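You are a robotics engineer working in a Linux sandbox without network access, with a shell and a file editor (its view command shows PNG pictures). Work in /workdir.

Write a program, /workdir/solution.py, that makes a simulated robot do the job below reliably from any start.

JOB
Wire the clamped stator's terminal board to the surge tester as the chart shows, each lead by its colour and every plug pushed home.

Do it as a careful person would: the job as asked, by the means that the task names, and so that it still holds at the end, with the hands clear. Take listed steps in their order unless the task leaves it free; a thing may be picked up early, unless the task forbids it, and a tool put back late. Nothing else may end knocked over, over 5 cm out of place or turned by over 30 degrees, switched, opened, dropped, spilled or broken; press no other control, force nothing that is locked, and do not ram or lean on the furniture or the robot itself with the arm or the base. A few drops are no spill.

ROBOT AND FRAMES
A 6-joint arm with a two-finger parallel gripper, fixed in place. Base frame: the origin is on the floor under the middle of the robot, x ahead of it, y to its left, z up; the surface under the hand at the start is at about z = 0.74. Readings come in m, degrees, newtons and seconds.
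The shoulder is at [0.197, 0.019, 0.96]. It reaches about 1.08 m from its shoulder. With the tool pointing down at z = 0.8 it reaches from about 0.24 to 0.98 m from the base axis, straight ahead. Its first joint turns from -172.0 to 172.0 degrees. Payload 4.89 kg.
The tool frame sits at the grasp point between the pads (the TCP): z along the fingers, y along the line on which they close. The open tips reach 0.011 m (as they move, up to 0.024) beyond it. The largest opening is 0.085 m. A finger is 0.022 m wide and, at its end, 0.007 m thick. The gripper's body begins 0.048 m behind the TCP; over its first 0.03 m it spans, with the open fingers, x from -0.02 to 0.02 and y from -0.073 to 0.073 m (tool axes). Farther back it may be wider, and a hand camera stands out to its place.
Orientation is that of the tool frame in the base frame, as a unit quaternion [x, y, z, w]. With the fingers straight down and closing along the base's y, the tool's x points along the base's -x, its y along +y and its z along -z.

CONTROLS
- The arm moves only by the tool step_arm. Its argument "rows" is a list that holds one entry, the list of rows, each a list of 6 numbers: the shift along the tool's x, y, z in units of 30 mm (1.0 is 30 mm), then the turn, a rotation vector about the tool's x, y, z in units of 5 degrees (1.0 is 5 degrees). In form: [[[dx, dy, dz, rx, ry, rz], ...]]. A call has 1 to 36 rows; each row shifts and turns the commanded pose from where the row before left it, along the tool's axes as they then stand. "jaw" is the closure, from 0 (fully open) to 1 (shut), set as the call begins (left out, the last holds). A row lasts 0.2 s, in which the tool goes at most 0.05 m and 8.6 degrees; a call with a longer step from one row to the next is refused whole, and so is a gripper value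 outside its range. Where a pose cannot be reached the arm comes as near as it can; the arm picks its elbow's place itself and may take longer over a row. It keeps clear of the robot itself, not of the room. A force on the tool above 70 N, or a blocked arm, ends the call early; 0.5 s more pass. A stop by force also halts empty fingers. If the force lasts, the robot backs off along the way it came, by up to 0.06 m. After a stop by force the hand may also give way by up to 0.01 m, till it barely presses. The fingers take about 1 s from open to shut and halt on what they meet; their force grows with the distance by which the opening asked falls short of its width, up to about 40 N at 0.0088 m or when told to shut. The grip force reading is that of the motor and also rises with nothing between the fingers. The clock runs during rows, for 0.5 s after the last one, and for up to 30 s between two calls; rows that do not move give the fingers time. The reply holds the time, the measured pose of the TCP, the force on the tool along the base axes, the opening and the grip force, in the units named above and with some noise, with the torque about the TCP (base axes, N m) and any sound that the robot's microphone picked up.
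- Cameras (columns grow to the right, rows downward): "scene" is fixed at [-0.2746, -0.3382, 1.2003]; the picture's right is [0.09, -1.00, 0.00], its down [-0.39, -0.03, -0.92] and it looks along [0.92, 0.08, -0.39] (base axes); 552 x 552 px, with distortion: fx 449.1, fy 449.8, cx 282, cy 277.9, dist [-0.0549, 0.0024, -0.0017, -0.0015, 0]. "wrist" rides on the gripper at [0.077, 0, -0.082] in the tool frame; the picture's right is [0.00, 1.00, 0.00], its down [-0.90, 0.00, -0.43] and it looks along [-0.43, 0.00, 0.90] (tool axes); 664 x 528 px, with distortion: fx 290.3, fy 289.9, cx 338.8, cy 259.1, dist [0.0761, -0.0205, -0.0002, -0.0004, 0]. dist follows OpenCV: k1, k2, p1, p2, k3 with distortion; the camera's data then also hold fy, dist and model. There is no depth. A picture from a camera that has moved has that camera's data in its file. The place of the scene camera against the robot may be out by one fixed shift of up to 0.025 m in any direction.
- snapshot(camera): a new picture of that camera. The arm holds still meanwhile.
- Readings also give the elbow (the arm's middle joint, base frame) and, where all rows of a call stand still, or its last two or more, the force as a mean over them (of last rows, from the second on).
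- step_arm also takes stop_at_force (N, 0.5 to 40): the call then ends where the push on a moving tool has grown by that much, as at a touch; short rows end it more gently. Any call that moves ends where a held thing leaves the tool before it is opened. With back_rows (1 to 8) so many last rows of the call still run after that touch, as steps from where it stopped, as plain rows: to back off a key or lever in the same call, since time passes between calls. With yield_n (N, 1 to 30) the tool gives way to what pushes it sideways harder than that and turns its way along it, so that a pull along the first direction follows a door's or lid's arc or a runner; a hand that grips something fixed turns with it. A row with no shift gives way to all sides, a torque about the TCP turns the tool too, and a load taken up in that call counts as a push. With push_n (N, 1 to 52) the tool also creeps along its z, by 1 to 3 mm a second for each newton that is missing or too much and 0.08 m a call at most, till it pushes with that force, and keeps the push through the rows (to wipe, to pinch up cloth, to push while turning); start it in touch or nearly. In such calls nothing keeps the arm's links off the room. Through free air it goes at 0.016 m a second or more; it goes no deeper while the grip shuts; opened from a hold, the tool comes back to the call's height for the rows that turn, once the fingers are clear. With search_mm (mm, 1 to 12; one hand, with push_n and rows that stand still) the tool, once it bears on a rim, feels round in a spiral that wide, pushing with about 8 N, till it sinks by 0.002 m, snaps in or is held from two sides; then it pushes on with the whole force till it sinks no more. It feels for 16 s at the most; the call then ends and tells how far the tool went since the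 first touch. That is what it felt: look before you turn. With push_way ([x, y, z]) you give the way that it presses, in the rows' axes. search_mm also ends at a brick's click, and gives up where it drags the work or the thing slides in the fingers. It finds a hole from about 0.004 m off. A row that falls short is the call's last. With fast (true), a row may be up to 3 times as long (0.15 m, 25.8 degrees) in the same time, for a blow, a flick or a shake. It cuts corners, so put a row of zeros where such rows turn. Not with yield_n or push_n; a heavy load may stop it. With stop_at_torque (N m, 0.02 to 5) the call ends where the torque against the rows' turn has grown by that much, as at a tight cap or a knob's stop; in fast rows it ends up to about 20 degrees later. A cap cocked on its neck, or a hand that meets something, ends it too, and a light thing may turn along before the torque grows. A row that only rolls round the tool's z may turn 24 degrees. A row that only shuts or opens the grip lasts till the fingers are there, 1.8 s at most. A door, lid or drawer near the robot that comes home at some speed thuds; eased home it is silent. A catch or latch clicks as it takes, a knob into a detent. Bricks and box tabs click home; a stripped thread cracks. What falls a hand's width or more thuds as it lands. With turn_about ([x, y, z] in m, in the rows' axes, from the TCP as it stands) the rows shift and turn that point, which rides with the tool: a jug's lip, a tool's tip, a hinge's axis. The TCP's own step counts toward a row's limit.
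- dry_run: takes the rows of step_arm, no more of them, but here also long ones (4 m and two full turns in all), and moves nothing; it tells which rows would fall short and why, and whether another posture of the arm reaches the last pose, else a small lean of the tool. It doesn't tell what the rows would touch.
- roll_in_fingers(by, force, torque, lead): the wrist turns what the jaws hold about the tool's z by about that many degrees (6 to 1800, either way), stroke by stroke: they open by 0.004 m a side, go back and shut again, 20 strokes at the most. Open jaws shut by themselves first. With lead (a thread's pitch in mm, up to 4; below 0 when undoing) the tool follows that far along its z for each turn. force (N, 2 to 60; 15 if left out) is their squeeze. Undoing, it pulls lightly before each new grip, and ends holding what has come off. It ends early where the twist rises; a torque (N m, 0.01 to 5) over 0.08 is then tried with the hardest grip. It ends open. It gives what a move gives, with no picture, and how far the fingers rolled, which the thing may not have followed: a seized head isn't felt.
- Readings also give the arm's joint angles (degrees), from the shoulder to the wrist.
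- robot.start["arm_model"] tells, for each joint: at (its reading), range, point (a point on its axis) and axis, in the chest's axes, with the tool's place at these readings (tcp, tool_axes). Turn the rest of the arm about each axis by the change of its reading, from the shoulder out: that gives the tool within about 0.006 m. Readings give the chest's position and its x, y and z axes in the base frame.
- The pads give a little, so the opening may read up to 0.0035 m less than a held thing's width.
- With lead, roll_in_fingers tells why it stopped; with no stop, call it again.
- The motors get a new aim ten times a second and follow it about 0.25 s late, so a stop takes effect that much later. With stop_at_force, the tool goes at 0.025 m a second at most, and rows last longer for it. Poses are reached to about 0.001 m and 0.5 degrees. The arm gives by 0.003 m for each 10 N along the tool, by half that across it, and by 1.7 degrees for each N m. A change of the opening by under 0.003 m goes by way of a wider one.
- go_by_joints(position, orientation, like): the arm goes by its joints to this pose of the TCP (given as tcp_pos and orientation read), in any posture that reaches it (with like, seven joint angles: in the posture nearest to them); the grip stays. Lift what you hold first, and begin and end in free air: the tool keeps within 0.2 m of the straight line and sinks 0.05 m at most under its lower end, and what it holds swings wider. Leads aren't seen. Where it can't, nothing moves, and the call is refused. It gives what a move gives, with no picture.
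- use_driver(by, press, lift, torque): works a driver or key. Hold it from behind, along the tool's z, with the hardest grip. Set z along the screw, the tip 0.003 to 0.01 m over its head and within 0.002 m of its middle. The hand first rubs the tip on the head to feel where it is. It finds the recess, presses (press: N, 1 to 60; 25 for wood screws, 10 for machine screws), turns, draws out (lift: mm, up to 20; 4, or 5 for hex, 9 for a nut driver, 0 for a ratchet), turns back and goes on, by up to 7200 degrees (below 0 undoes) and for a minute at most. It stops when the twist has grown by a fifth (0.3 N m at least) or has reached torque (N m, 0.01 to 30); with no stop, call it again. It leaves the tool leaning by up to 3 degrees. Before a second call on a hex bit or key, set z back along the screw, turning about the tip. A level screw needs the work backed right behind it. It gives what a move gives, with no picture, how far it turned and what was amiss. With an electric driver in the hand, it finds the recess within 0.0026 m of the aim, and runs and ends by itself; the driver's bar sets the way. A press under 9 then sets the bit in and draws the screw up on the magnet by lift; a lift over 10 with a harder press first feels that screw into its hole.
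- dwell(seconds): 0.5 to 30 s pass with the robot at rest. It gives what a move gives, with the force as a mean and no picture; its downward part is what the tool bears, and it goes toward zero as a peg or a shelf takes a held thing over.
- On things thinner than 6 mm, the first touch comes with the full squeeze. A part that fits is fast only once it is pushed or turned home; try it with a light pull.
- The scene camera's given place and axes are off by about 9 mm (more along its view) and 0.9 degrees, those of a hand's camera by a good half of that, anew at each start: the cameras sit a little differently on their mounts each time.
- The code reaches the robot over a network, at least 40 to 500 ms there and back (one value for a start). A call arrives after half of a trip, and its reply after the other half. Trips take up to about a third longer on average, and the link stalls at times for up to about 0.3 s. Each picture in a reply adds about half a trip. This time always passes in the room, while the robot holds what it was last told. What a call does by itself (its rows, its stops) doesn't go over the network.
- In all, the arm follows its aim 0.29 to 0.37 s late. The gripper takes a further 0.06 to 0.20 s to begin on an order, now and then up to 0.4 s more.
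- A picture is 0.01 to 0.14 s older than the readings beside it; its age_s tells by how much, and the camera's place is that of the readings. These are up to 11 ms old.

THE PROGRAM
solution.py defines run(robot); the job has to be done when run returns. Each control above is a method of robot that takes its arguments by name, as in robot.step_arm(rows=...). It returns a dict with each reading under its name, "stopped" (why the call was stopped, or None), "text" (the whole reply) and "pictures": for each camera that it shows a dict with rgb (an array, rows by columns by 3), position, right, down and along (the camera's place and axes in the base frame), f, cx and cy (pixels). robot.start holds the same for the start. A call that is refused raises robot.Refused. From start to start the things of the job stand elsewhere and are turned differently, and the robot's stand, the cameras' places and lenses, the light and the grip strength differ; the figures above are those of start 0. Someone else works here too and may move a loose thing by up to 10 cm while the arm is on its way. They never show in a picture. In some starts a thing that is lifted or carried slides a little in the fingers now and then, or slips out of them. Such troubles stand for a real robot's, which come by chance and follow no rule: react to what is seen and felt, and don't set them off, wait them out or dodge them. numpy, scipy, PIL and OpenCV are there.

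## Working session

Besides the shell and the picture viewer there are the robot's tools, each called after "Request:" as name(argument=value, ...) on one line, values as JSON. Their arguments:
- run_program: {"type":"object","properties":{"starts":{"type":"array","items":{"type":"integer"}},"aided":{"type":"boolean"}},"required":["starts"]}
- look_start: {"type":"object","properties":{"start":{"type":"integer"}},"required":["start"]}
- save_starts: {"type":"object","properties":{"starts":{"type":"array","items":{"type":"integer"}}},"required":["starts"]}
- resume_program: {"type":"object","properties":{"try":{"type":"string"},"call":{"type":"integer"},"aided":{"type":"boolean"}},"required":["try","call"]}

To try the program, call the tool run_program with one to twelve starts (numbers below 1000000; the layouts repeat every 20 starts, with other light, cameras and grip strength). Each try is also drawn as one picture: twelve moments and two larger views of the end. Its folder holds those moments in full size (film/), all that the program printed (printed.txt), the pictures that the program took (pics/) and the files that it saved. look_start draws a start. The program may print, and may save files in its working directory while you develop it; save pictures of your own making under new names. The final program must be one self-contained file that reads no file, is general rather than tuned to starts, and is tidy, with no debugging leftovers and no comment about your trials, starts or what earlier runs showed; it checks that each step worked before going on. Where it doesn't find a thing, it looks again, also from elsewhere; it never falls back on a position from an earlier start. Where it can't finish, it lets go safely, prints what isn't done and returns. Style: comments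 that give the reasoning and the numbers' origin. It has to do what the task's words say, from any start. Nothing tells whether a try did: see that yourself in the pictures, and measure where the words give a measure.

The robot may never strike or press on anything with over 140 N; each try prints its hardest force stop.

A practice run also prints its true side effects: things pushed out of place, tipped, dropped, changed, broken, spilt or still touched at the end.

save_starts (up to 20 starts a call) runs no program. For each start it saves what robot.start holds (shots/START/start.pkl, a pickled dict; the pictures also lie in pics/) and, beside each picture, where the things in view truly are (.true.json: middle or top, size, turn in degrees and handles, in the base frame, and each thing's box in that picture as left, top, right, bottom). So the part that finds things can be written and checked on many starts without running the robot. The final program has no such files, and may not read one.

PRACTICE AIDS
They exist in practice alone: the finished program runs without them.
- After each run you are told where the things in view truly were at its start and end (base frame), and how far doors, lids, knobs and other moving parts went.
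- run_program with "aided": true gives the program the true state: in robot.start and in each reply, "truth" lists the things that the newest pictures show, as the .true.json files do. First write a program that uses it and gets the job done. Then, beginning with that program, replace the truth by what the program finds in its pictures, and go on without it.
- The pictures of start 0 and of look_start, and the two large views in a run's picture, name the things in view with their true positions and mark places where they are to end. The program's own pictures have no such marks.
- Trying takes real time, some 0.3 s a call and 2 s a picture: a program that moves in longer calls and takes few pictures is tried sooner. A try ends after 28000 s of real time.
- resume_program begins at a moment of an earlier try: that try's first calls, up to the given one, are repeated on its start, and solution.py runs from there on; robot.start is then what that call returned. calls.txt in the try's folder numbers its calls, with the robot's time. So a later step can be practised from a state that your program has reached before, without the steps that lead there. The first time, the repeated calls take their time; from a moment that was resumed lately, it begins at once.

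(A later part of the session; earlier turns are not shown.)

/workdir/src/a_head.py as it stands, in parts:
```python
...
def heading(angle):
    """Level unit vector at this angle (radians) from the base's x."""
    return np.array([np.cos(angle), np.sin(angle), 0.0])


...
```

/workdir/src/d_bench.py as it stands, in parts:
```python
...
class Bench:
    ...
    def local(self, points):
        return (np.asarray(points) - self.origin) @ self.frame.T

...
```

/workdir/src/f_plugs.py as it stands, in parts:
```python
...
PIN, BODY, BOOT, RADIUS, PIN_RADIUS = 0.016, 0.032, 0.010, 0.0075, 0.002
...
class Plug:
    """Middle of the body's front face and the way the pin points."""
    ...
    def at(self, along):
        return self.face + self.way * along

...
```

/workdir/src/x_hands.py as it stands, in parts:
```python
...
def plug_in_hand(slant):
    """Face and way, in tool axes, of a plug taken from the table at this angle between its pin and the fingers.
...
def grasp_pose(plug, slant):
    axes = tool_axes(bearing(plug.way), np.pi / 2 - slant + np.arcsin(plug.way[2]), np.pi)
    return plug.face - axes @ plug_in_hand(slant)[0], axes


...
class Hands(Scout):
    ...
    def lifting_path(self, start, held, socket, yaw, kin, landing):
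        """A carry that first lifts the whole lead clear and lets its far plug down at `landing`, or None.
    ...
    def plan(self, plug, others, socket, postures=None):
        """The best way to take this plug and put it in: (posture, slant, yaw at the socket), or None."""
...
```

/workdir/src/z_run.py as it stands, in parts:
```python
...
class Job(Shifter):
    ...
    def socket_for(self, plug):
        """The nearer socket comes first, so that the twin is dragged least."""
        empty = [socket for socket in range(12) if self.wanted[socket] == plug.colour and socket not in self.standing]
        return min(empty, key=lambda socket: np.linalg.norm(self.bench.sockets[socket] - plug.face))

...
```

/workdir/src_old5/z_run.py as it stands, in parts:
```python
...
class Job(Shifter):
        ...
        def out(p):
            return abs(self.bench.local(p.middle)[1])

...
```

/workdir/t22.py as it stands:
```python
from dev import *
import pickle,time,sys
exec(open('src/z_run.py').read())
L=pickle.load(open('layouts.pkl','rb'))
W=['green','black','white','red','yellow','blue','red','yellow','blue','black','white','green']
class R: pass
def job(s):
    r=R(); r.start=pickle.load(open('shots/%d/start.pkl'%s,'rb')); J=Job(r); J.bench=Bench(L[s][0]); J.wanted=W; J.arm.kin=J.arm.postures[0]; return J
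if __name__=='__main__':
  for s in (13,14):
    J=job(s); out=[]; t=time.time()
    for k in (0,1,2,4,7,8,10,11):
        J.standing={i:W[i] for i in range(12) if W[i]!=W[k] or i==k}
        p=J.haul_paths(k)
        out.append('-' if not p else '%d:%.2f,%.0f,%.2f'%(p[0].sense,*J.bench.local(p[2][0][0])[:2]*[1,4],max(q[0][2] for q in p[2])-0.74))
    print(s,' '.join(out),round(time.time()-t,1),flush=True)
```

```bash
cd /workdir; cat > t37.py <<'E'
from t22 import *
from multiprocessing import Pool
def one(s):
    J=job(s); b=J.bench; out=[]; t=time.time()
    for T in L[s][1]:
        if not T['name'].endswith('plug'): continue
        col=T['name'].split()[0]; way=heading(np.radians(T['yaw']-90))
        if way@b.away<0: way=-way
        c=np.array(T['centre']); c[2]=b.table+RADIUS; p=Plug(col,c+way*0.0125,way); sock=J.socket_for(p); pl=J.plan(p,[],sock)
        if not pl: out.append(col[:3]+':np'); continue
        kin,slant,yaw=pl; u,v,_=b.local(p.middle)
        path=J.lifting_path(grasp_pose(p,slant),plug_in_hand(slant),sock,yaw,kin,b.at(0.15,np.sign(v)*np.clip(abs(v),0.3,0.42)))
        out.append(col[:3]+(':%d %.2f'%(kin.sense,max(q[0][2] for q in path)-b.table) if path else ':%d --'%kin.sense))
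    return '%d '%s+' | '.join(out)+' %.0f'%(time.time()-t)
for r in Pool(2).map(one,range(20)): print(r)
E
time python3 t37.py
```

```text
0 red:-1 0.56 | red:-1 0.56 | yel:-1 0.61 | yel:-1 0.61 | blu:-1 -- | bla:-1 0.60 | bla:-1 0.60 | whi:1 0.62 | whi:1 0.62 | gre:-1 -- 4
1 red:-1 -- | red:-1 -- | yel:-1 0.61 | yel:-1 0.60 | blu:-1 -- | blu:-1 -- | bla:-1 0.60 | bla:-1 0.60 | whi:np | whi:np 4
2 red:-1 0.55 | red:-1 0.56 | yel:np | yel:-1 0.61 | blu:-1 0.60 | blu:-1 0.60 | bla:-1 0.60 | bla:-1 0.60 | whi:1 0.60 | whi:-1 -- 5
3 red:-1 0.60 | red:-1 0.60 | yel:np | yel:-1 0.60 | blu:-1 0.60 | blu:-1 0.60 | bla:-1 0.62 | bla:-1 0.62 | whi:1 0.62 | whi:1 0.62 3
4 red:-1 0.59 | red:-1 0.60 | yel:np | yel:-1 0.61 | blu:-1 -- | blu:-1 -- | bla:-1 0.61 | bla:-1 0.61 | whi:1 0.60 | whi:1 0.60 3
5 red:np | red:-1 0.59 | yel:np | yel:-1 0.61 | blu:-1 0.60 | blu:-1 0.56 | bla:-1 -- | bla:-1 -- | whi:1 0.60 | whi:1 0.60 4
6 red:1 0.62 | red:1 0.62 | yel:np | yel:-1 -- | blu:-1 0.61 | blu:-1 0.61 | bla:-1 0.62 | bla:-1 0.62 | whi:1 0.62 | whi:1 0.62 5
7 red:-1 0.60 | red:-1 0.61 | yel:np | yel:-1 0.61 | blu:-1 0.60 | blu:-1 0.60 | bla:-1 0.62 | bla:-1 0.62 | whi:np | whi:1 0.60 3
8 red:-1 0.60 | red:-1 0.60 | yel:np | yel:np | blu:-1 0.61 | blu:-1 0.61 | bla:-1 0.60 | bla:-1 0.60 | whi:1 0.60 | whi:1 0.60 3
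9 red:-1 0.57 | red:-1 0.57 | yel:np | yel:-1 -- | blu:-1 0.61 | blu:np | bla:np | bla:np | whi:1 0.62 | whi:1 0.62 10
10 red:-1 0.60 | red:-1 0.60 | yel:-1 0.62 | yel:-1 0.62 | blu:-1 0.61 | blu:np | bla:-1 0.62 | bla:-1 0.62 | whi:1 0.60 | whi:1 0.60 4
11 red:-1 0.60 | red:-1 0.61 | yel:np | yel:-1 0.61 | blu:-1 0.61 | blu:np | bla:-1 0.60 | bla:-1 0.60 | whi:1 0.60 | whi:1 0.60 3
12 red:-1 0.60 | red:-1 0.61 | yel:-1 0.57 | blu:-1 0.60 | blu:-1 0.60 | bla:-1 -- | bla:-1 -- | whi:-1 0.59 | whi:-1 0.60 | gre:-1 0.61 6
13 red:-1 0.60 | red:-1 0.60 | yel:np | yel:np | blu:-1 0.60 | blu:np | bla:-1 -- | bla:-1 -- | whi:-1 0.60 | whi:-1 0.60 6
14 red:-1 -- | red:-1 0.56 | yel:np | yel:-1 0.56 | blu:-1 -- | blu:-1 -- | bla:-1 0.60 | bla:np | whi:-1 0.54 | whi:-1 0.54 5
15 red:1 0.61 | red:1 0.61 | yel:np | yel:-1 0.61 | blu:-1 -- | blu:np | bla:-1 -- | bla:-1 -- | whi:np | whi:np 5
16 red:-1 0.61 | red:-1 0.61 | yel:-1 -- | yel:-1 -- | blu:-1 0.60 | blu:np | bla:-1 0.60 | bla:-1 0.60 | whi:-1 0.60 | whi:-1 0.60 5
17 red:-1 0.60 | red:-1 0.61 | yel:np | yel:np | blu:-1 0.61 | blu:-1 0.61 | bla:np | bla:np | whi:1 0.60 | whi:1 0.60 4
18 red:-1 0.57 | red:1 0.62 | yel:np | blu:-1 0.61 | blu:-1 0.61 | bla:-1 -- | bla:-1 -- | whi:-1 0.60 | whi:-1 0.60 | gre:-1 0.62 8
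19 red:np | red:np | blu:-1 0.60 | blu:-1 0.59 | bla:-1 0.56 | bla:-1 0.57 | whi:np | whi:np | gre:-1 0.61 | gre:-1 0.61 5
real	0m52.754s
user	1m23.462s
sys	0m6.945s
```

```bash
cd /workdir && ls && wc -l src/* && cat build.sh && cat src/a_head.py src/b_arm.py
```

```text
__pycache__
build.sh
dev.py
devwrap.py
draws.pkl
e1.py
e2.py
exp0.py
exp1.py
exp2.py
exp3.py
exp4.py
exp5.py
exp6.py
exp7.py
exp8.py
fl.pkl
held.pkl
holds.pkl
layouts.pkl
lib.py
mkres.py
mont.py
nt.sh
pics
pm.py
pm2.py
runs
shots
solution.py
src
src_old1
src_old2
src_old3
src_old4
src_old5
start0
sub.py
t1.py
t10.py
t11.py
t12.py
t13.py
t14.py
t15.py
t16.py
t17.py
t18.py
t19.py
t2.py
t20.py
t21.py
t22.py
t23.py
t24.py
t25.py
t26.py
t27.py
t28.py
t29.py
t3.py
t30.py
t31.py
t32.py
t33.py
t34.py
t35.py
t36.py
t37.py
t4.py
t5.py
t6.py
t7.py
t8.py
t9.py
tl.py
v
    80 src/a_head.py
   212 src/b_arm.py
   122 src/c_sockets.py
    53 src/d_bench.py
    70 src/e_chart.py
   259 src/f_plugs.py
   270 src/w_job.py
   433 src/x_hands.py
   234 src/y_shift.py
   140 src/z_run.py
  1873 total
#!/bin/bash
# build.sh [experiment]: development build of solution.py
cd /workdir
if [ -n "$1" ]; then cat src/[a-y]_*.py $1 devwrap.py > solution.py; else cat src/[a-z]_*.py devwrap.py > solution.py; fi
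python3 -m py_compile solution.py
from itertools import product

import numpy as np
import cv2
from scipy.optimize import least_squares, linear_sum_assignment
from scipy.spatial.transform import Rotation as Rot

UP = np.array([0.0, 0.0, 1.0])


def unit(v):
    v = np.asarray(v, float)
    return v / np.linalg.norm(v, axis=-1, keepdims=True)


def heading(angle):
    """Level unit vector at this angle (radians) from the base's x."""
    return np.array([np.cos(angle), np.sin(angle), 0.0])


def bearing(v):
    return np.arctan2(v[1], v[0])


def wrap(angle):
    return (angle + np.pi) % (2 * np.pi) - np.pi


class View:
    """One picture and its camera.  `mount` (shift, rotation vector; camera axes) corrects the given place."""

    def __init__(self, pic, mount=np.zeros(6)):
        self.rgb = pic["rgb"]
        # For finding edges: colour counts three times, so that a shadow's rim is not taken for a thing's.
        self.tones = cv2.GaussianBlur(self.rgb.astype(np.float32), (0, 0), 0.7)
        self.tones += 2 * (self.tones - self.tones.mean(2, keepdims=True))
        self.K = np.array([[pic["f"], 0, pic["cx"]], [0, pic.get("fy", pic["f"]), pic["cy"]], [0, 0, 1.0]])
        self.dist = np.array(pic.get("dist", np.zeros(5)), float)
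        self.given_pos = np.array(pic["position"], float)
        self.given_axes = Rot.from_matrix(np.array([pic["right"], pic["down"], pic["along"]], float).T).as_matrix()
        self.set_mount(mount)

    def set_mount(self, mount):
        self.pos = self.given_pos + self.given_axes @ mount[:3]
        self.axes = self.given_axes @ Rot.from_rotvec(mount[3:]).as_matrix()

    def project(self, points):
        """Pixels of base-frame points; those behind or far beside the lens land outside the picture."""
        q = (np.asarray(points, float) - self.pos) @ self.axes
        depth = np.maximum(q[..., 2], 1e-4)
        x, y = q[..., 0] / depth, q[..., 1] / depth
        k1, k2, p1, p2, k3 = self.dist
        r2 = np.minimum(x * x + y * y, 2.5)
        gain = 1 + r2 * (k1 + r2 * (k2 + r2 * k3))
        xd = x * gain + 2 * p1 * x * y + p2 * (r2 + 2 * x * x)
        yd = y * gain + p1 * (r2 + 2 * y * y) + 2 * p2 * x * y
        uv = np.stack([self.K[0, 0] * xd + self.K[0, 2], self.K[1, 1] * yd + self.K[1, 2]], -1)
        return np.where((q[..., 2:] > 1e-3) & (x * x + y * y < 2.5)[..., None], uv, -1000.0)

    def rays(self, pixels):
        n = cv2.undistortPoints(np.array(pixels, float).reshape(-1, 1, 2), self.K, self.dist).reshape(-1, 2)
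        return unit(np.c_[n, np.ones(len(n))] @ self.axes.T)

    def on_plane(self, pixels, z):
        r = self.rays(pixels)
        return self.pos + r * ((z - self.pos[2]) / r[:, 2])[:, None]

    def inside(self, uv, margin=2):
        h, w = self.rgb.shape[:2]
        return (uv[..., 0] > margin) & (uv[..., 0] < w - 1 - margin) & (uv[..., 1] > margin) & (uv[..., 1] < h - 1 - margin)


def sample(image, uv):
    """Bilinear values of an image at pixels of any array shape."""
    flat = np.asarray(uv, np.float32).reshape(-1, 2)
    n = len(flat)
    block = np.zeros((-(-n // 1024) * 1024, 2), np.float32)   # remap takes at most 32767 a side
    block[:n] = flat
    out = cv2.remap(image, block.reshape(-1, 1024, 2), None, cv2.INTER_LINEAR, borderMode=cv2.BORDER_REPLICATE)
    return out.reshape((-1,) + image.shape[2:])[:n].reshape(np.shape(uv)[:-1] + image.shape[2:])

# ---------------------------------------------------------------- the arm

class Trouble(Exception):
    """A step did not work; the text says what was seen or felt."""


def tool_axes(yaw, tilt, roll):
    """Tool axes (columns) with the fingers leaning out along `yaw` by `tilt` from straight down (radians).

    With roll 0 the hand camera hangs below the leaning hand, with roll pi it rides on top."""
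    return (Rot.from_euler("ZY", [yaw, np.pi - tilt]) * Rot.from_euler("z", roll)).as_matrix()


class Kinematics:
    """The arm's joints in closed form, with link sizes from robot.start["arm_model"].

    The elbow is always up; the wrist has two postures.  Turned over (`sense` -1), its housings stand above a hand
    that leans outward, well clear of the bench.  The plain posture (`sense` 1) reaches up to 0.2 m farther."""

    def __init__(self, start, sense):
        self.sense = sense
        model = start["arm_model"]
        point, axis = np.array(model["point"]), np.array(model["axis"])
        side = axis[1]
        self.base = point[0] + np.array(start["chest position"])
        self.upper, self.fore = (np.linalg.norm(np.cross(v, side)) for v in (point[3] - point[1], point[4] - point[3]))
        self.offset = (point[5] - point[0]) @ side
        self.wrist = (point[5] - point[6]) @ axis[5]
        self.tool = (np.array(model["tcp"]) - point[5]) @ axis[6]
        # A degree off every end stop; the elbow stays bent, but not so far that the hand meets the upper arm,
        # and the wrist stays off its singular pose.
        self.limits = np.radians(np.array(model["range"])[[0, 1, 3, 4, 5, 6]] + [1, -1])
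        self.limits[0, 1] = np.radians(90)
        self.limits[2] = np.radians([10, 139])
        self.limits[4] = np.sort(np.radians([18, 162]) * sense)

    def joints(self, pos, R):
        """Joint angles for many poses at once; nan where a pose is out of reach."""
        pos, R = np.atleast_2d(pos), np.reshape(R, (-1, 3, 3))
        z = R[:, :, 2]
        d = pos - self.tool * z - self.base
        with np.errstate(invalid="ignore"):
            q1 = np.arctan2(d[:, 1], d[:, 0]) - np.arcsin(self.offset / np.hypot(d[:, 0], d[:, 1]))
            out = np.c_[np.cos(q1), np.sin(q1), 0 * q1]
            side = np.cross(UP, out)
            link = unit(np.cross(z, side))
            pitch = np.arctan2(-link[:, 2], (link * out).sum(1)) + np.pi * (self.sense < 0)
            link *= self.sense
            q5 = wrap(np.arctan2(-(z * side).sum(1), (z * np.cross(side, link)).sum(1)) + np.pi / 2)
            q6 = np.arctan2((R[:, :, 1] * link).sum(1), -(R[:, :, 0] * link).sum(1))
            d = d - self.wrist * link
            a, b = (d * out).sum(1), d[:, 2]
            q3 = np.arccos((a * a + b * b - self.upper ** 2 - self.fore ** 2) / (2 * self.upper * self.fore))
            q2 = np.arctan2(a, b) - np.arctan2(self.fore * np.sin(q3), self.upper + self.fore * np.cos(q3))
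        return np.c_[q1, q2, q3, q2 + q3 - pitch, q5, q6]

    @staticmethod
    def mast(q):
        """The least angles of the first two joints at which the upper arm stays off the robot's mast (by dry runs)."""
        return np.c_[np.interp(q[:, 1], np.radians([30, 40, 50, 60]), np.radians([-108, -114, -127, -146])),
                     np.interp(q[:, 0], np.radians([20, 35, 60, 80, 130]), np.radians([-45, -19, -13, -11, 7]))]

    def margin(self, q):
        """How far the joints stay within their limits."""
        return np.nan_to_num(np.c_[q - self.limits[:, 0], self.limits[:, 1] - q, q[:, :2] - self.mast(q)].min(1), nan=-9)

    def forward(self, q):
        """Tool places, tool axes and points along the forearm and wrist for rows of joint angles."""
        q1, q2, q3, q4, q5, q6 = np.atleast_2d(q).T[:, :, None]
        out = np.c_[np.cos(q1), np.sin(q1), 0 * q1]
        side = np.cross(UP, out)
        elbow = self.base + self.upper * (out * np.sin(q2) + UP * np.cos(q2))
        first = elbow + self.fore * (out * np.sin(q2 + q3) + UP * np.cos(q2 + q3))
        link = out * np.cos(q2 + q3 - q4) - UP * np.sin(q2 + q3 - q4)
        second = first + self.offset * side + self.wrist * link
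        z = np.cross(side, link) * np.sin(q5) + side * np.cos(q5)
        x = -link * np.cos(q6) - np.cross(z, link) * np.sin(q6)
        links = np.stack([(elbow + first) / 2, first, first + self.offset * side, second], 1)
        return second + self.tool * z, np.stack([x, np.cross(z, x), z], 2), links


def hand_balls(opening):
    """The hand as balls (x, y, z, radius) in the tool frame, from the gripper's data and its outline in the scene picture."""
    half = opening / 2
    balls = [(0, 0, z, 0.039) for z in (-0.125, -0.16, -0.2)] + [(0.083, 0, -0.096, 0.021), (0, 0, -0.068, 0.02)]
    for s in (-1, 1):
        balls += [(x, s * (half + 0.0035), z, 0.0035) for x in (-0.0075, 0.0075) for z in (0.0205, 0.005)]
        balls += [(x, s * (half + 0.014), -0.018, 0.009) for x in (-0.006, 0.006)]
        balls += [(0, s * (half * 0.6 + 0.032), -0.042, 0.016), (0, s * 0.052, -0.075, 0.018), (0, s * 0.025, -0.075, 0.02)]
        balls += [(-0.045, s * 0.008, z, 0.013) for z in (-0.095, -0.115)]
    return np.array(balls)


def hand_in_picture(view, pose, opening):
    """Mask of the pixels that the fingers and the palm cover."""
    mask = np.zeros(view.rgb.shape[:2], np.uint8)
    half = opening / 2
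    tip = 0.0245 - 0.0135 * (opening / 0.085) ** 2
    # Boxes (x, y from, y to, z from, z to) round the pad, the finger's links and the palm.
    for x, y0, y1, z0, z1 in ((0.012, half - 0.0005, half + 0.009, tip - 0.04, tip + 0.001),
                              (0.010, half + 0.005, half + 0.020, tip - 0.045, tip - 0.014),
                              (0.019, half + 0.001, half + 0.028, -0.07, tip - 0.040),
                              (0.019, 0.5 * half - 0.003, 0.075, -0.07, tip - 0.056),
                              (0.015, -0.001, 0.075, -0.07, -0.052)):
        for s in (-1, 1):
            corners = np.array([(a, s * b, c) for a in (-x, x) for b in np.linspace(y0, y1, 5) for c in np.linspace(z0, z1, 5)])
            uv = view.project(pose[0] + corners @ pose[1].T)
            cv2.fillConvexPoly(mask, cv2.convexHull(uv[uv[:, 0] > -999].astype(np.int32)), 255)
    return mask


def moved(pose, shift):
    return pose[0] + shift, pose[1]


def between(a, b):
    """Poses at most 1 cm and 3 degrees apart on the straight way from pose a to pose b."""
    turn = Rot.from_matrix(a[1].T @ b[1]).as_rotvec()
    n = int(max(np.linalg.norm(b[0] - a[0]) / 0.01, np.linalg.norm(turn) / np.radians(3))) + 1
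    return [(a[0] + (b[0] - a[0]) * f, a[1] @ Rot.from_rotvec(turn * f).as_matrix()) for f in np.arange(1, n + 1) / n]


def through(*poses):
    return [pose for a, b in zip(poses, poses[1:]) for pose in between(a, b)]


class Arm:
    """Moves the tool along paths of poses (place, axes) and keeps the newest reading."""

    def __init__(self, robot):
        self.robot = robot
        self.postures = [Kinematics(robot.start, sense) for sense in (-1, 1)]
        self.kin = self.postures[int(robot.start["joint angles"][5] > 0)]
        self.mount = np.zeros(6)
        self.sounds = ""
        self.take(robot.start)
        self.aim = self.pose

    def take(self, reading):
        self.reading = reading
        self.pose = (np.array(reading["tcp_pos"], float), Rot.from_quat(reading["orientation"]).as_matrix())
        self.width = reading["width"]
        self.force = np.array(reading.get("mean force", reading["wrist_force"]), float)

    def call(self, control, **arguments):
        try:
            reply = control(**arguments)
        except self.robot.Refused as refusal:
            raise Trouble(f"a move was refused: {refusal}")
        self.sounds += str(reply.get("heard", ""))
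        return reply

    def heard(self, sound):
        """How often this sound has been heard so far.  A plug goes home with a "snap" and comes out with a "pop"."""
        return self.sounds.count(sound)

    def look(self):
        view = View(self.call(self.robot.snapshot, camera="wrist")["pictures"]["wrist"], self.mount)
        view.hand = hand_in_picture(view, self.pose, self.width)
        return view

    def send(self, rows, **options):
        """Returns whether the rows ran to their end."""
        self.take(self.call(self.robot.step_arm, rows=[[[float(v) for v in row] for row in rows]], **options))
        return not self.reading["stopped"] and "out of reach" not in self.reading["text"]

    def follow(self, path, step=0.042, settle=1, opening=None, **options):
        """Run through the poses, `step` metres a row.  Returns whether the arm got to the end."""
        path = [self.aim] + list(path)
        places = np.array([p for p, _ in path])
        turns = Rot.from_matrix(np.array([R for _, R in path]))
        effort = np.maximum(np.linalg.norm(np.diff(places, axis=0), axis=1) / step,
                            (turns[:-1].inv() * turns[1:]).magnitude() / np.radians(8))
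        marks = np.r_[0, np.cumsum(effort + 1e-9)]
        # A short last row lets the lagging arm catch up.
        stops = np.linspace(0, marks[-1], int(np.ceil(marks[-1])) + 1)[1:]
        if len(stops) > 2:
            stops = np.r_[stops[:-1], marks[-1] - 0.3, marks[-1]]
        rows, (here, axes) = [], self.aim
        for stop in stops:
            k = min(np.searchsorted(marks, stop), len(marks) - 1) - 1
            f = (stop - marks[k]) / (marks[k + 1] - marks[k])
            place = places[k] + (places[k + 1] - places[k]) * f
            new = (turns[k] * Rot.from_rotvec((turns[k].inv() * turns[k + 1]).as_rotvec() * f)).as_matrix()
            rows.append(np.r_[axes.T @ (place - here) / 0.03, np.degrees(Rot.from_matrix(axes.T @ new).as_rotvec()) / 5])
            here, axes = place, new
        rows += [np.zeros(6)] * settle
        if opening is not None:
            options["jaw"] = 1 - opening / 0.085
        for part in np.array_split(rows, -(-len(rows) // 36)):
            if not self.send(part, **options):
                self.aim = self.pose
                return False
        self.aim = path[-1]
        return True

    def go(self, place, axes=None, **options):
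        return self.follow(between(self.aim, (place, self.aim[1] if axes is None else axes)), **options)

    def trim(self):
        """At rest in free air, take the measured pose as the one that the next rows start from."""
        self.aim = self.pose

    def grip(self, opening):
        self.send([np.zeros(6)], jaw=1 - opening / 0.085)

    def go_by_joints(self, place, axes, kin):
        like = np.insert(np.degrees(kin.joints(place, axes)[0]), 2, 0)
        self.take(self.call(self.robot.go_by_joints, position=place.tolist(), orientation=Rot.from_matrix(axes).as_quat().tolist(),
                            like=like.tolist()))
        self.aim, self.kin = self.pose, self.postures[int(self.reading["joint angles"][5] > 0)]
```

```bash
cd /workdir && cat src/x_hands.py
```

```text
# ---------------------------------------------------------------- taking a plug and pushing it home

PAD_CORNER = np.array([-0.011, 0.0, 0.024])   # the corner of a nearly shut pad that is lowest in a leaning hand
ROUND_PLUG = 0.024   # opening that clears a plug by 4.5 mm a side, too little to gather a cable in with it
LOOK_UP = 0.05       # height over a grasp from which the plug is seen between the fingers
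THICK, THIN = (0.0125, 0.0162), (0.0006, 0.0055)   # what the shut fingers read on a plug's body, and on a pin or a cable


def plug_in_hand(slant):
    """Face and way, in tool axes, of a plug taken from the table at this angle between its pin and the fingers.

    The pads' corner reaches 6.5 mm below the plug's axis, 1 mm short of the table."""
    way = np.array([np.sin(slant), 0, np.cos(slant)])
    above = np.array([np.cos(slant), 0, -np.sin(slant)])
    return PAD_CORNER + 0.0065 * above + (0.0065 * (np.tan(slant) - 1 / np.tan(slant)) / 2 + HOLD) * way, way


def grasp_pose(plug, slant):
    axes = tool_axes(bearing(plug.way), np.pi / 2 - slant + np.arcsin(plug.way[2]), np.pi)
    return plug.face - axes @ plug_in_hand(slant)[0], axes


def upright_pose(point, held, yaw):
    """The pose in which the held plug points straight down with its face at `point`, the fingers leaning out along `yaw`."""
    face, way = held
    axes = tool_axes(yaw, np.arctan2(way[0], way[2]), 0)
    axes = Rot.from_rotvec(np.cross(axes @ way, -UP)).as_matrix() @ axes
    return point - axes @ face, axes


def slip(held, now):
    """By how much a plug has turned in the fingers, and how far it has slid out of them."""
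    (face, way), (new_face, new_way) = held, now
    return np.arctan2(new_way[0], new_way[2]) - np.arctan2(way[0], way[2]), (new_face - face - HOLD * (new_way - way)) @ new_way


def at_height(pose, z):
    return np.r_[pose[0][:2], z], pose[1]


def fingers_fit(pose, opening, others):
    """Whether the fingers' ends, which are 3.5 mm thick to either side of these points, stay 1 mm off other plugs."""
    points = pose[0] + np.array([(x, s * (opening / 2 + 0.0035), z) for s in (-1, 1) for x in (-0.009, 0, 0.009)
                                 for z in (0.021, 0.012, 0.003)]) @ pose[1].T
    return all(other.gap(points).min() > 0.0045 for other in others)


class Hands(Scout):
    """Takes plugs from the table and puts them into sockets."""

    def __init__(self, robot):
        super().__init__(robot)
        self.gripped = None   # the widths that the fingers read for as long as they hold what they were closed on
        self.wary = False     # whether the lead at hand has given trouble, so that it is carried slowly
        self.threaded = False   # whether another lead passes over the one at hand
        self.pops = 0         # how many of the pops heard are accounted for
        self.spots = []       # where something has been gripped or laid since the last plug went home

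    def worn(self, points, radius):
        """How often each of these places has been tried in vain."""
        return sum((np.linalg.norm(points - spot, axis=-1) < radius for spot in self.spots), np.zeros(np.shape(points)[:-1]))

    def turning_path(self, start, goal, face, corners, kin, gap):
        """Poses that take a held plug's face through corners (u, v, h) while the hand turns over, or None."""
        roll = np.sign((kin.joints(*goal) - kin.joints(*start))[0, 5])
        if np.isnan(roll):
            return None
        a, b = (Rot.from_matrix(pose[1]).as_euler("ZYZ") for pose in (start, goal))
        turn = np.array([wrap(b[0] - a[0]), b[1] - a[1], roll * ((roll * (b[2] - a[2])) % (2 * np.pi))])
        first, last = (self.bench.local(pose[0] + pose[1] @ face) for pose in (start, goal))
        corners = np.array([first, *corners, last])
        marks = np.r_[0, np.cumsum(np.linalg.norm(np.diff(corners, axis=0), axis=1) + 1e-6)]
        along = np.linspace(0, marks[-1], max(70, int(marks[-1] / 0.01)))
        points = self.bench.origin + np.array([np.interp(along, marks, c) for c in corners.T]).T @ self.bench.frame
        # High up the hand leans out farther, since the wrist would meet its end stop.
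        high = ramp(points[:, 2] - self.bench.table, 0.22, 0.52)[:, None] * [0, -1, 0]
        for lean, (begin, end) in product((0.6, 0.25) if high.any() else (0,), ((0.15, 0.85), (0.4, 1.0), (0.0, 0.5), (0.65, 1.0))):
            share = ramp((along - marks[1]) / (marks[-1] - marks[1]), begin, end)
            axes = Rot.from_euler("ZYZ", a + share[:, None] * turn + lean * high).as_matrix()
            path = list(zip(points - axes @ face, axes))
            if self.passable(path, 0.015, gap, kin):
                return path
        return None

    def carry_path(self, start, held, socket, yaw, kin, gap, detour=()):
        """Poses that take a held plug to above a socket and turn it upright, or None.

        After the corners of the detour, if any, the way leads over the table in front of the panels, so that the
        cable trails there and not over the sockets, and high enough to pass over the other leads."""
        point = self.bench.sockets[socket]
        u, v, h = self.bench.local(start[0] + start[1] @ held[0])
        for high in (0.18, 0.155, 0.13) if len(self.standing) > 1 else (0.13,):
            goal = upright_pose(point + UP * (high - PANEL_HEIGHT), held, yaw)
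            for lane, rise in ((-0.10, 0.06), (-0.10, 0.12), (-0.13, 0.06), (-0.05, 0.12)):
                corners = [(u, v, max(rise, h)), *detour, (min(lane, u), np.clip(v, -0.25, 0.25), high), (lane, self.bench.local(point)[1], high)]
                path = self.turning_path(start, goal, held[0], corners, kin, gap)
                if path:
                    return path
        return None

    def lifting_path(self, start, held, socket, yaw, kin, landing):
        """A carry that first lifts the whole lead clear and lets its far plug down at `landing`, or None.

        The hand rises over the cable, so that what lies across it slides off nearly in its place.  At 0.46 m the
        far plug touches down; drawn toward the robot, it tips over so that its pin points away."""
        u, v, _ = self.bench.local(start[0] + start[1] @ (held[0] - 0.13 * held[1]))
        to_u, to_v, _ = self.bench.local(landing)
        for top, back in product((0.6, 0.55), (0.2, 0.12)):
            path = self.carry_path(start, held, socket, yaw, kin, 0.002,
                                   [(u, v, 0.3), (u, v, top), (to_u, to_v, top), (to_u, to_v, 0.46), (to_u - back, to_v, 0.27)])
            if path:
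                return path
        return None

    def insertion_yaws(self, held, socket, kin):
        """The directions of the fingers with which a plug so held can go into the socket, with their gaps to other leads."""
        yaws = self.bench.yaw + np.radians(np.arange(-90, 91, 10))
        home = [upright_pose(self.bench.sockets[socket] - UP * 0.002, held, yaw) for yaw in yaws]
        boxes = self.obstacles(but=socket)
        good = self.clearance(home, ROUND_PLUG, kin, boxes) > 0.001
        for shift in (lambda axes: UP * 0.09, lambda axes: axes[:, 2] * -0.07):
            good &= self.clearance([moved(pose, shift(pose[1])) for pose in home], ROUND_PLUG, kin, boxes) > 0
        # A standing plug's cable arches up to 7 cm over the panel.
        return yaws[good], self.clearance(home, ROUND_PLUG, kin, self.obstacles(0.02, 0.07, socket))[good]

    def plan(self, plug, others, socket, postures=None):
        """The best way to take this plug and put it in: (posture, slant, yaw at the socket), or None."""
        bench = self.bench
        mates = self.sockets_with(plug.colour)
        side = np.sign(((bench.sockets[mates[0]] if mates else plug.face) - bench.sockets[socket]) @ bench.left)
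        options = []
        for kin in postures or self.arm.postures:
            for slant in np.radians([30, 35, 40, 45]):
                grasp, held = grasp_pose(plug, slant), plug_in_hand(slant)
                if (self.clearance([grasp, moved(grasp, UP * LOOK_UP)], ROUND_PLUG, kin).min() < 0.003
                        or not fingers_fit(grasp, ROUND_PLUG, others)):
                    continue
                for yaw, gap in zip(*self.insertion_yaws(held, socket, kin)):
                    roll = np.sign((kin.joints(*upright_pose(bench.sockets[socket], held, yaw)) - kin.joints(*grasp))[0, 5])
                    # The cable ends up on the side to which the hand rolls; a hand turned that way lets it fall to the front.
                    cost = (abs(yaw - bench.yaw - roll * 0.9) + 0.8 * (roll != side) + 3 * abs(slant - np.radians(32))
                            + 25 * max(-gap, 0) + 0.4 * (kin is not self.arm.kin) + 0.3 * (kin.sense > 0))
                    options.append((cost, kin, slant, yaw))
        for _, kin, slant, yaw in sorted(options, key=lambda o: o[0])[:20]:
            if self.carry_path(grasp_pose(plug, slant), plug_in_hand(slant), socket, yaw, kin, 0.002):
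                return kin, slant, yaw
        return None

    def handiness(self, middles, yaws, others, postures=None):
        """For plugs that would lie so: 1 if they and slightly different ones can be taken, less if only some can."""
        bench = self.bench
        ways = np.c_[np.cos(yaws), np.sin(yaws), 0 * yaws]
        faces = middles + ways * BODY / 2
        u, v, _ = bench.local(middles).T
        # The table ends 0.21 m in front of the panels' middle and 0.6 m to either side.
        free = (u > -0.15) & (np.abs(v) < 0.52) & (np.minimum(bench.room(faces + ways * PIN), bench.room(faces - ways * BODY)) > 0.012)
        for other in others:
            free &= other.gap(middles) > 0.03
        slant, share = np.radians(35), np.zeros(len(faces))
        for swivel in (-0.25, 0, 0.25) if free.any() else ():
            axes = Rot.from_euler("ZYZ", [(yaw + swivel, np.pi / 2 + slant, np.pi) for yaw in yaws[free]]).as_matrix()
            poses = list(zip(faces[free] - axes @ plug_in_hand(slant)[0], axes))
            share[free] += np.max([(self.clearance(poses, 0.045, kin) > 0.004) * (0.9 if kin.sense > 0 else 1)
                                   for kin in postures or self.arm.postures], 0) / 3
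        return share

    def landing(self, plug, sight):
        """A free and handy place for this plug's twin if their lead has to be lifted clear, else None.

        A lead that is threaded through another would carry that along like a ring on a string."""
        bench = self.bench
        if self.sockets_with(plug.colour) or not (self.threaded or sight.sweeps(plug)):
            return None
        side = np.sign(bench.local(plug.middle)[1])
        places = np.array([bench.at(u, v * side, RADIUS) for u in np.arange(0.06, 0.19, 0.03) for v in np.arange(0.24, 0.46, 0.03)])
        # The plug comes to lie up to 9 cm nearer than it touches down, and some 2 cm to either side.
        rests = [places - bench.away * back + bench.left * aside for back, aside in ((0.03, 0), (0.06, -0.02), (0.06, 0.02), (0.09, 0))]
        others = [p for p in sight.others(plug) if p.colour != plug.colour]
        cost = sum(1.5 * (1 - self.handiness(rest, np.full(len(rest), bench.yaw), others)) + sight.cables.clutter(rest, 0.02, plug.colour)
                   + 20 * np.maximum(0.07 - bench.room(rest), 0) for rest in rests)
        return places[(cost + 4 * np.linalg.norm(places - plug.middle, axis=1)).argmin()]

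    def reach(self, goal):
        """Go gently to a pose in two legs; the second makes up for what the joints' friction left over in the first."""
        arm = self.arm
        short = moved(goal, unit(arm.aim[0] - goal[0]) * 0.012)
        if arm.go(*short, step=0.02, settle=2, stop_at_force=7):
            arm.go(goal[0] + short[0] - arm.pose[0], goal[1], step=0.004, settle=2, stop_at_force=7)
        # A finger that stands on a cable stays 4 mm high, which still gives a grip.
        if arm.pose[0][2] - goal[0][2] > 0.005:
            raise Trouble("the fingers did not get down beside the plug")

    def close(self, widths):
        self.arm.grip(0)
        self.arm.trim()
        self.gripped = widths
        note("grip", self.arm.width, self.arm.force)
        if not widths[0] < self.arm.width < widths[1]:
            self.gripped = None
            raise Trouble(f"the fingers closed to {self.arm.width * 1000:.1f} mm, not on what they were meant for alone")

    def holding(self):
        return self.gripped is not None and self.arm.width > self.gripped[0]

    def let_go(self):
        """Open and lift the hand.  If it has carried a lead, it comes upright, so that the cable slides off the fingers."""
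        arm, carried, self.gripped = self.arm, self.gripped, None
        if arm.width < 0.02:
            arm.grip(ROUND_PLUG)
        arm.trim()
        place, axes = arm.aim
        tips, lean, paths = place + 0.02 * axes[:, 2], np.arccos(np.clip(-axes[2, 2], -1, 1)), []
        for rest in (0.1, 0.3, 0.5) if carried and lean > 0.7 else ():
            turn = Rot.from_rotvec(unit(np.cross(UP, axes[:, 2])) * (lean - rest)).as_matrix()
            steep = (tips + turn @ (place - tips) + 0.02 * UP, turn @ axes)
            paths.append(through(arm.aim, steep, moved(steep, 0.06 * UP)))
        plain = between(arm.aim, self.raised(arm.aim, place[2] + 0.05))
        self.move(next((path for path in paths if self.passable(path, ROUND_PLUG, 0)), plain), step=0.02, settle=0)

    def grip_plug(self, plug, kin, pose_for, opening=ROUND_PLUG):
        """Look at a lying plug once more from just above and close the fingers on it.  Returns the plug as gripped."""
        arm = self.arm
        self.travel(moved(pose_for(plug), UP * LOOK_UP), kin, opening=ROUND_PLUG)
        near = fit_lying(arm.look(), plug)
        note("near", near.quality, (near.face - plug.face) * 1000, near.way[2])
        if near.quality < 0.6:
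            raise Trouble("the plug is not where it was seen")
        if self.clearance([pose_for(near)], opening)[0] < 0:
            raise Trouble("there is no room for the hand at the plug")
        if opening != ROUND_PLUG:
            arm.grip(opening)
        self.reach(pose_for(near))
        self.close(THICK if opening == ROUND_PLUG else THIN)
        return near

    def carry(self, path, step=0.03, settle=2, wary=False):
        arrived = self.move(path, wary, settle, step=step) if wary else self.arm.follow(path, step, settle)
        if not self.holding():
            raise Trouble("the plug slipped out of the fingers")
        if not arrived:
            raise Trouble(f"the hand was stopped on its way: {self.arm.reading['stopped'] or 'out of reach'}")

    def connect(self, plug, sight, socket):
        """Take a plug as it lies and put it into its socket.  Returns whether there was a way to."""
        plan = self.plan(plug, sight.others(plug), socket)
        if plan:
            kin, slant, yaw = plan
            note("plan", kin.sense, np.degrees(slant), np.degrees(yaw - self.bench.yaw), self.bench.local(plug.face))
            self.spots.append(plug.middle)
            self.deliver(self.grip_plug(plug, kin, lambda p: grasp_pose(p, slant)), socket, yaw, self.landing(plug, sight))
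        return bool(plan)

    def deliver(self, plug, socket, yaw, landing):
        """Take the plug just gripped to its socket and push it home.  If it will not go in, it goes back to the table."""
        arm = self.arm
        place, axes = arm.pose
        held = (plug.face - place) @ axes * [1, 0, 1], unit(plug.way @ axes * [1, 0, 1])
        path = self.carry_path(arm.aim, held, socket, yaw, arm.kin, -0.004)
        if not path:
            raise Trouble("there is no way from here to the socket")
        lifting = landing is not None and self.lifting_path(arm.aim, held, socket, yaw, arm.kin, landing)
        note("lift", landing is not None and self.bench.local(landing), bool(lifting)) if landing is not None else 0
        try:
            self.carry(lifting or path, wary=bool(lifting) or self.wary or self.among_loops(path[:1])[0])
            self.seat(held, socket, yaw)
        except Trouble:
            if self.holding():
                self.go_back(path)
            raise
        self.standing[socket] = plug.colour
        self.withdraw()

    def go_back(self, path):
        """Take the held plug back along a path to just above its start.  Returns whether nothing held it up."""
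        arm = self.arm
        k = np.argmin([np.linalg.norm((p - arm.pose[0]) * [1, 1, 0.3]) + 0.1 * np.linalg.norm(R - arm.pose[1]) for p, R in path])
        back = through(arm.aim, at_height(arm.aim, max(path[k][0][2], arm.aim[0][2])), path[k])
        return arm.follow(back + [pose for pose in path[k::-1] if pose[0][2] > path[0][0][2] + 0.025], stop_at_force=12)

    def set_down(self):
        """Lower what the hand holds till it touches, so that it does not fall when the fingers open."""
        arm = self.arm
        lowest = (arm.aim[0] + np.array([PAD_CORNER, PAD_CORNER * [-1, 1, 1]]) @ arm.aim[1].T)[:, 2].min()
        if lowest > self.bench.table + 0.005:
            arm.go(*moved(arm.aim, UP * (self.bench.table + 0.002 - lowest)), step=0.004, stop_at_force=3)

    def measure_hold(self, held):
        """The plug's place in the fingers, seen against two backgrounds."""
        arm = self.arm
        sights = [(arm.look(), arm.pose)]
        self.carry([moved(arm.aim, -0.015 * UP - 0.02 * self.bench.away)])
        sights.append((arm.look(), arm.pose))
        face, way = plug_between_fingers(sights, held)
        turn, slide = slip(held, (face, way))
        note("held", *held, np.degrees(turn), slide * 1000, face[1] * 1000)
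        # The pictures may be out by -7 to 4 degrees and by 2 mm; within that, the grasp itself tells more.
        if -7 < np.degrees(turn) < 4:
            face, way = held[0] * [1, 0, 1] + [0, face[1], 0] + held[1] * slide * (abs(slide) > 0.002), held[1]
        return face, way

    def seat(self, held, socket, yaw):
        """From above its socket, push the held plug home until it snaps."""
        arm, point = self.arm, self.bench.sockets[socket]
        above, tried = arm.aim[0][2], []
        for attempt in range(4):
            held = self.measure_hold(held)
            yaws = [y for y in self.insertion_yaws(held, socket, arm.kin)[0]
                    if self.passable(between(arm.aim, upright_pose(point + UP * 0.09, held, y)), 0.015, 0)]
            if not yaws or not 0.25 < held[1][0] < 0.75:
                raise Trouble("the plug has slid in the fingers")
            yaw = min(yaws, key=lambda y: abs(y - yaw) + sum(abs(y - t) < 0.3 for t in tried))
            tried.append(yaw)
            home = upright_pose(point, held, yaw)
            self.carry(between(arm.aim, at_height(home, arm.aim[0][2])), settle=0)
            # The hand may come down on another lead's arch, which gives way to a firmer push.
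            if arm.go(*moved(home, UP * (PIN + 0.008)), step=0.02, settle=2, stop_at_force=9 + 4 * attempt):
                for stroke in (2 * attempt, 2 * attempt + 1, None):
                    snaps = arm.heard("snap")
                    home = self.find_mouth(home)
                    if not home:
                        break
                    snapped, lowest = self.push_home(home, snaps), arm.pose[0][2]
                    if snapped and self.sits_flat():
                        return
                    self.draw_out(0.017)
                    if not snapped and lowest < home[0][2] - 0.004:
                        raise Trouble("the plug gave way in the fingers instead of going in")
                    if stroke is not None:
                        # The plug's face has stopped on a squeezed cable; this much higher the pin's tip is 1 mm over the panel.
                        self.rake(at_height(home, lowest + 0.0142 + 0.0006 * snapped), stroke)
            arm.trim()
            self.carry([moved(arm.aim, UP * 0.03)], step=0.01, settle=0)
            self.carry(between(arm.aim, at_height(arm.aim, above)), wary=True)
        raise Trouble("the plug did not go into its socket")

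    def find_mouth(self, home):
        """Dab the pin on the panel till it sinks in.  Returns `home` moved to where it did, or None.

        Sliding the pin about under a push would turn the plug in the fingers.  Each dab goes to where the mouth
        most likely is: the aim is out by some 1.7 mm along the fingers and 1 mm across, now and then by more."""
        def taken(offsets):
            return ramp(np.linalg.norm(offsets[..., :2], axis=-1), 0.0016, 0.0008)

        arm, ahead = self.arm, heading(bearing(home[1][:, 2]))
        along, across = (m.ravel() * 0.0005 for m in np.mgrid[-16:17, -8:9])
        spots = along[:, None] * ahead + across[:, None] * np.cross(UP, ahead)
        belief = (1 + ((along / 0.0017) ** 2 + (across / 0.001) ** 2) / 4) ** -3
        lag = (arm.aim[0] - arm.pose[0]) * [1, 1, 0]   # what the joints' friction has left over
        heights = []
        for _ in range(14):
            spot = spots[(taken(spots[:, None] - spots) @ belief).argmax()]
            over = moved(home, spot + lag + UP * (PIN + 0.004))
            arm.follow([at_height(arm.aim, over[0][2]), over, at_height(over, home[0][2] + 0.005)], step=0.003, settle=2, stop_at_force=6)
            heights.append(arm.pose[0][2] - home[0][2])
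            # On the panel the pin leaves the plug 14 to 16 mm high; a little lower, it is sticking in the mouth.
            if 0.0105 < heights[-1] < (heights[-2] - 0.0017 if len(heights) > 1 else 0.013):
                note("stick", heights[-1] * 1000)
                arm.go(*at_height(arm.aim, home[0][2] + 0.005), step=0.003, settle=2, stop_at_force=10)
            off = arm.pose[0] - home[0]
            note("in", spot * 1000, off * 1000, arm.force)
            if self.holding() and off[2] < 0.0105:
                return moved(home, off * [1, 1, 0])
            # Touches that keep coming too early, or later and later, show that the plug is not held as measured.
            if not self.holding() or len(heights) > 2 and (min(heights[-3:]) > 0.0185 or max(heights[-2:]) < np.median(heights[:3]) - 0.0008):
                return None
            belief *= 1 - 0.9 * taken(spots - off)
            lag += 0.5 * (spot - off) * [1, 1, 0]
        return None

    def push_home(self, home, snaps):
        """Press the plug down; returns whether there have been more snaps than `snaps`.

        The detent takes 12 to 17 N and the arm gives 3 mm for 10 N; from about 22 N on the plug slides in the fingers."""
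        arm = self.arm
        for depth in (0.0065, 0.009, 0.0115):
            arm.go(*at_height(arm.aim, home[0][2] - depth), step=0.002, settle=3)
            note("home", (arm.pose[0] - home[0]) * 1000, arm.force, arm.heard("snap") - snaps)
            if arm.force[2] > (12 if arm.heard("snap") > snaps else 21) or arm.reading["stopped"]:
                break
        return arm.heard("snap") > snaps

    def sits_flat(self):
        """Take the push off a plug that has snapped.  On the panel it rises by 0.2 mm at most, on a cable by 0.5 mm or more."""
        arm, pressed = self.arm, self.arm.pose[0][2]
        arm.go(*arm.pose, settle=2)
        if arm.force[2] > 0:
            arm.go(*moved(arm.aim, UP * 0.0003 * (arm.force[2] + 1)), settle=2)
        note("flat", (arm.pose[0][2] - pressed) * 1000, arm.force)
        return arm.pose[0][2] - pressed < 0.00035

    def draw_out(self, height):
        """Lift the held plug out of its socket.  Returns whether it was heard to pop."""
        arm, pops = self.arm, self.arm.heard("pop")
        arm.go(*at_height(arm.aim, arm.pose[0][2] + height), step=0.004, settle=2)
        self.pops += arm.heard("pop") > pops
        return arm.heard("pop") > pops

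    def rake(self, centre, stroke):
        """Use the pin, which is just over the panel at the pose `centre`, to push aside a cable that has got under the plug."""
        arm, bench = self.arm, self.bench
        note("rake", stroke, arm.force)
        angles = bench.yaw + np.arange(16) * np.pi / 8
        steps = np.arange(0.003, 0.064, 0.003)
        free = [np.argmax(np.r_[self.clearance([moved(centre, heading(a) * s) for s in steps], 0.015) < 0.003, True]) * 0.003 for a in angles]

        def spot(angle, distance, up=0.0):
            room = np.interp(angle, angles, free, period=2 * np.pi)
            return moved(centre, heading(angle) * min(distance, room) + UP * up)

        # Ever wider spirals take turns with straight strokes to each side.
        if stroke % 2 == 0:
            path = [spot(2 * np.pi * t, (0.02 + 0.008 * stroke) * min(t, 1)) for t in np.linspace(0, 2, 97)]
        else:
            angle = bench.yaw + {1: np.pi, 3: 0, 5: np.pi / 2, 7: -np.pi / 2}[stroke]
            path = [spot(0, 0, 0.02), spot(angle + np.pi, 0.016, 0.02), spot(angle + np.pi, 0.016), spot(angle, 0.06)]
        arm.follow(path, step=0.008, settle=0, stop_at_force=8)
        arm.follow(through(arm.aim, moved(arm.aim, UP * 0.003), moved(centre, UP * 0.003)), step=0.008, settle=2, stop_at_force=8)

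    def withdraw(self):
        """Take the push off a standing plug, open, and leave along the fingers and then upward."""
        arm = self.arm
        self.gripped = None
        arm.go(*arm.pose, settle=0)
        arm.grip(ROUND_PLUG)
        arm.trim()
        arm.go(arm.aim[0] - arm.aim[1][:, 2] * 0.06, step=0.02, stop_at_force=4)
        self.rise()

    def reach_standing(self, home, kin):
        """Set the open fingers round a plug that stands in its socket, coming along them."""
        self.travel(moved(home, home[1][:, 2] * -0.07), kin, opening=ROUND_PLUG)
        self.reach(home)
```

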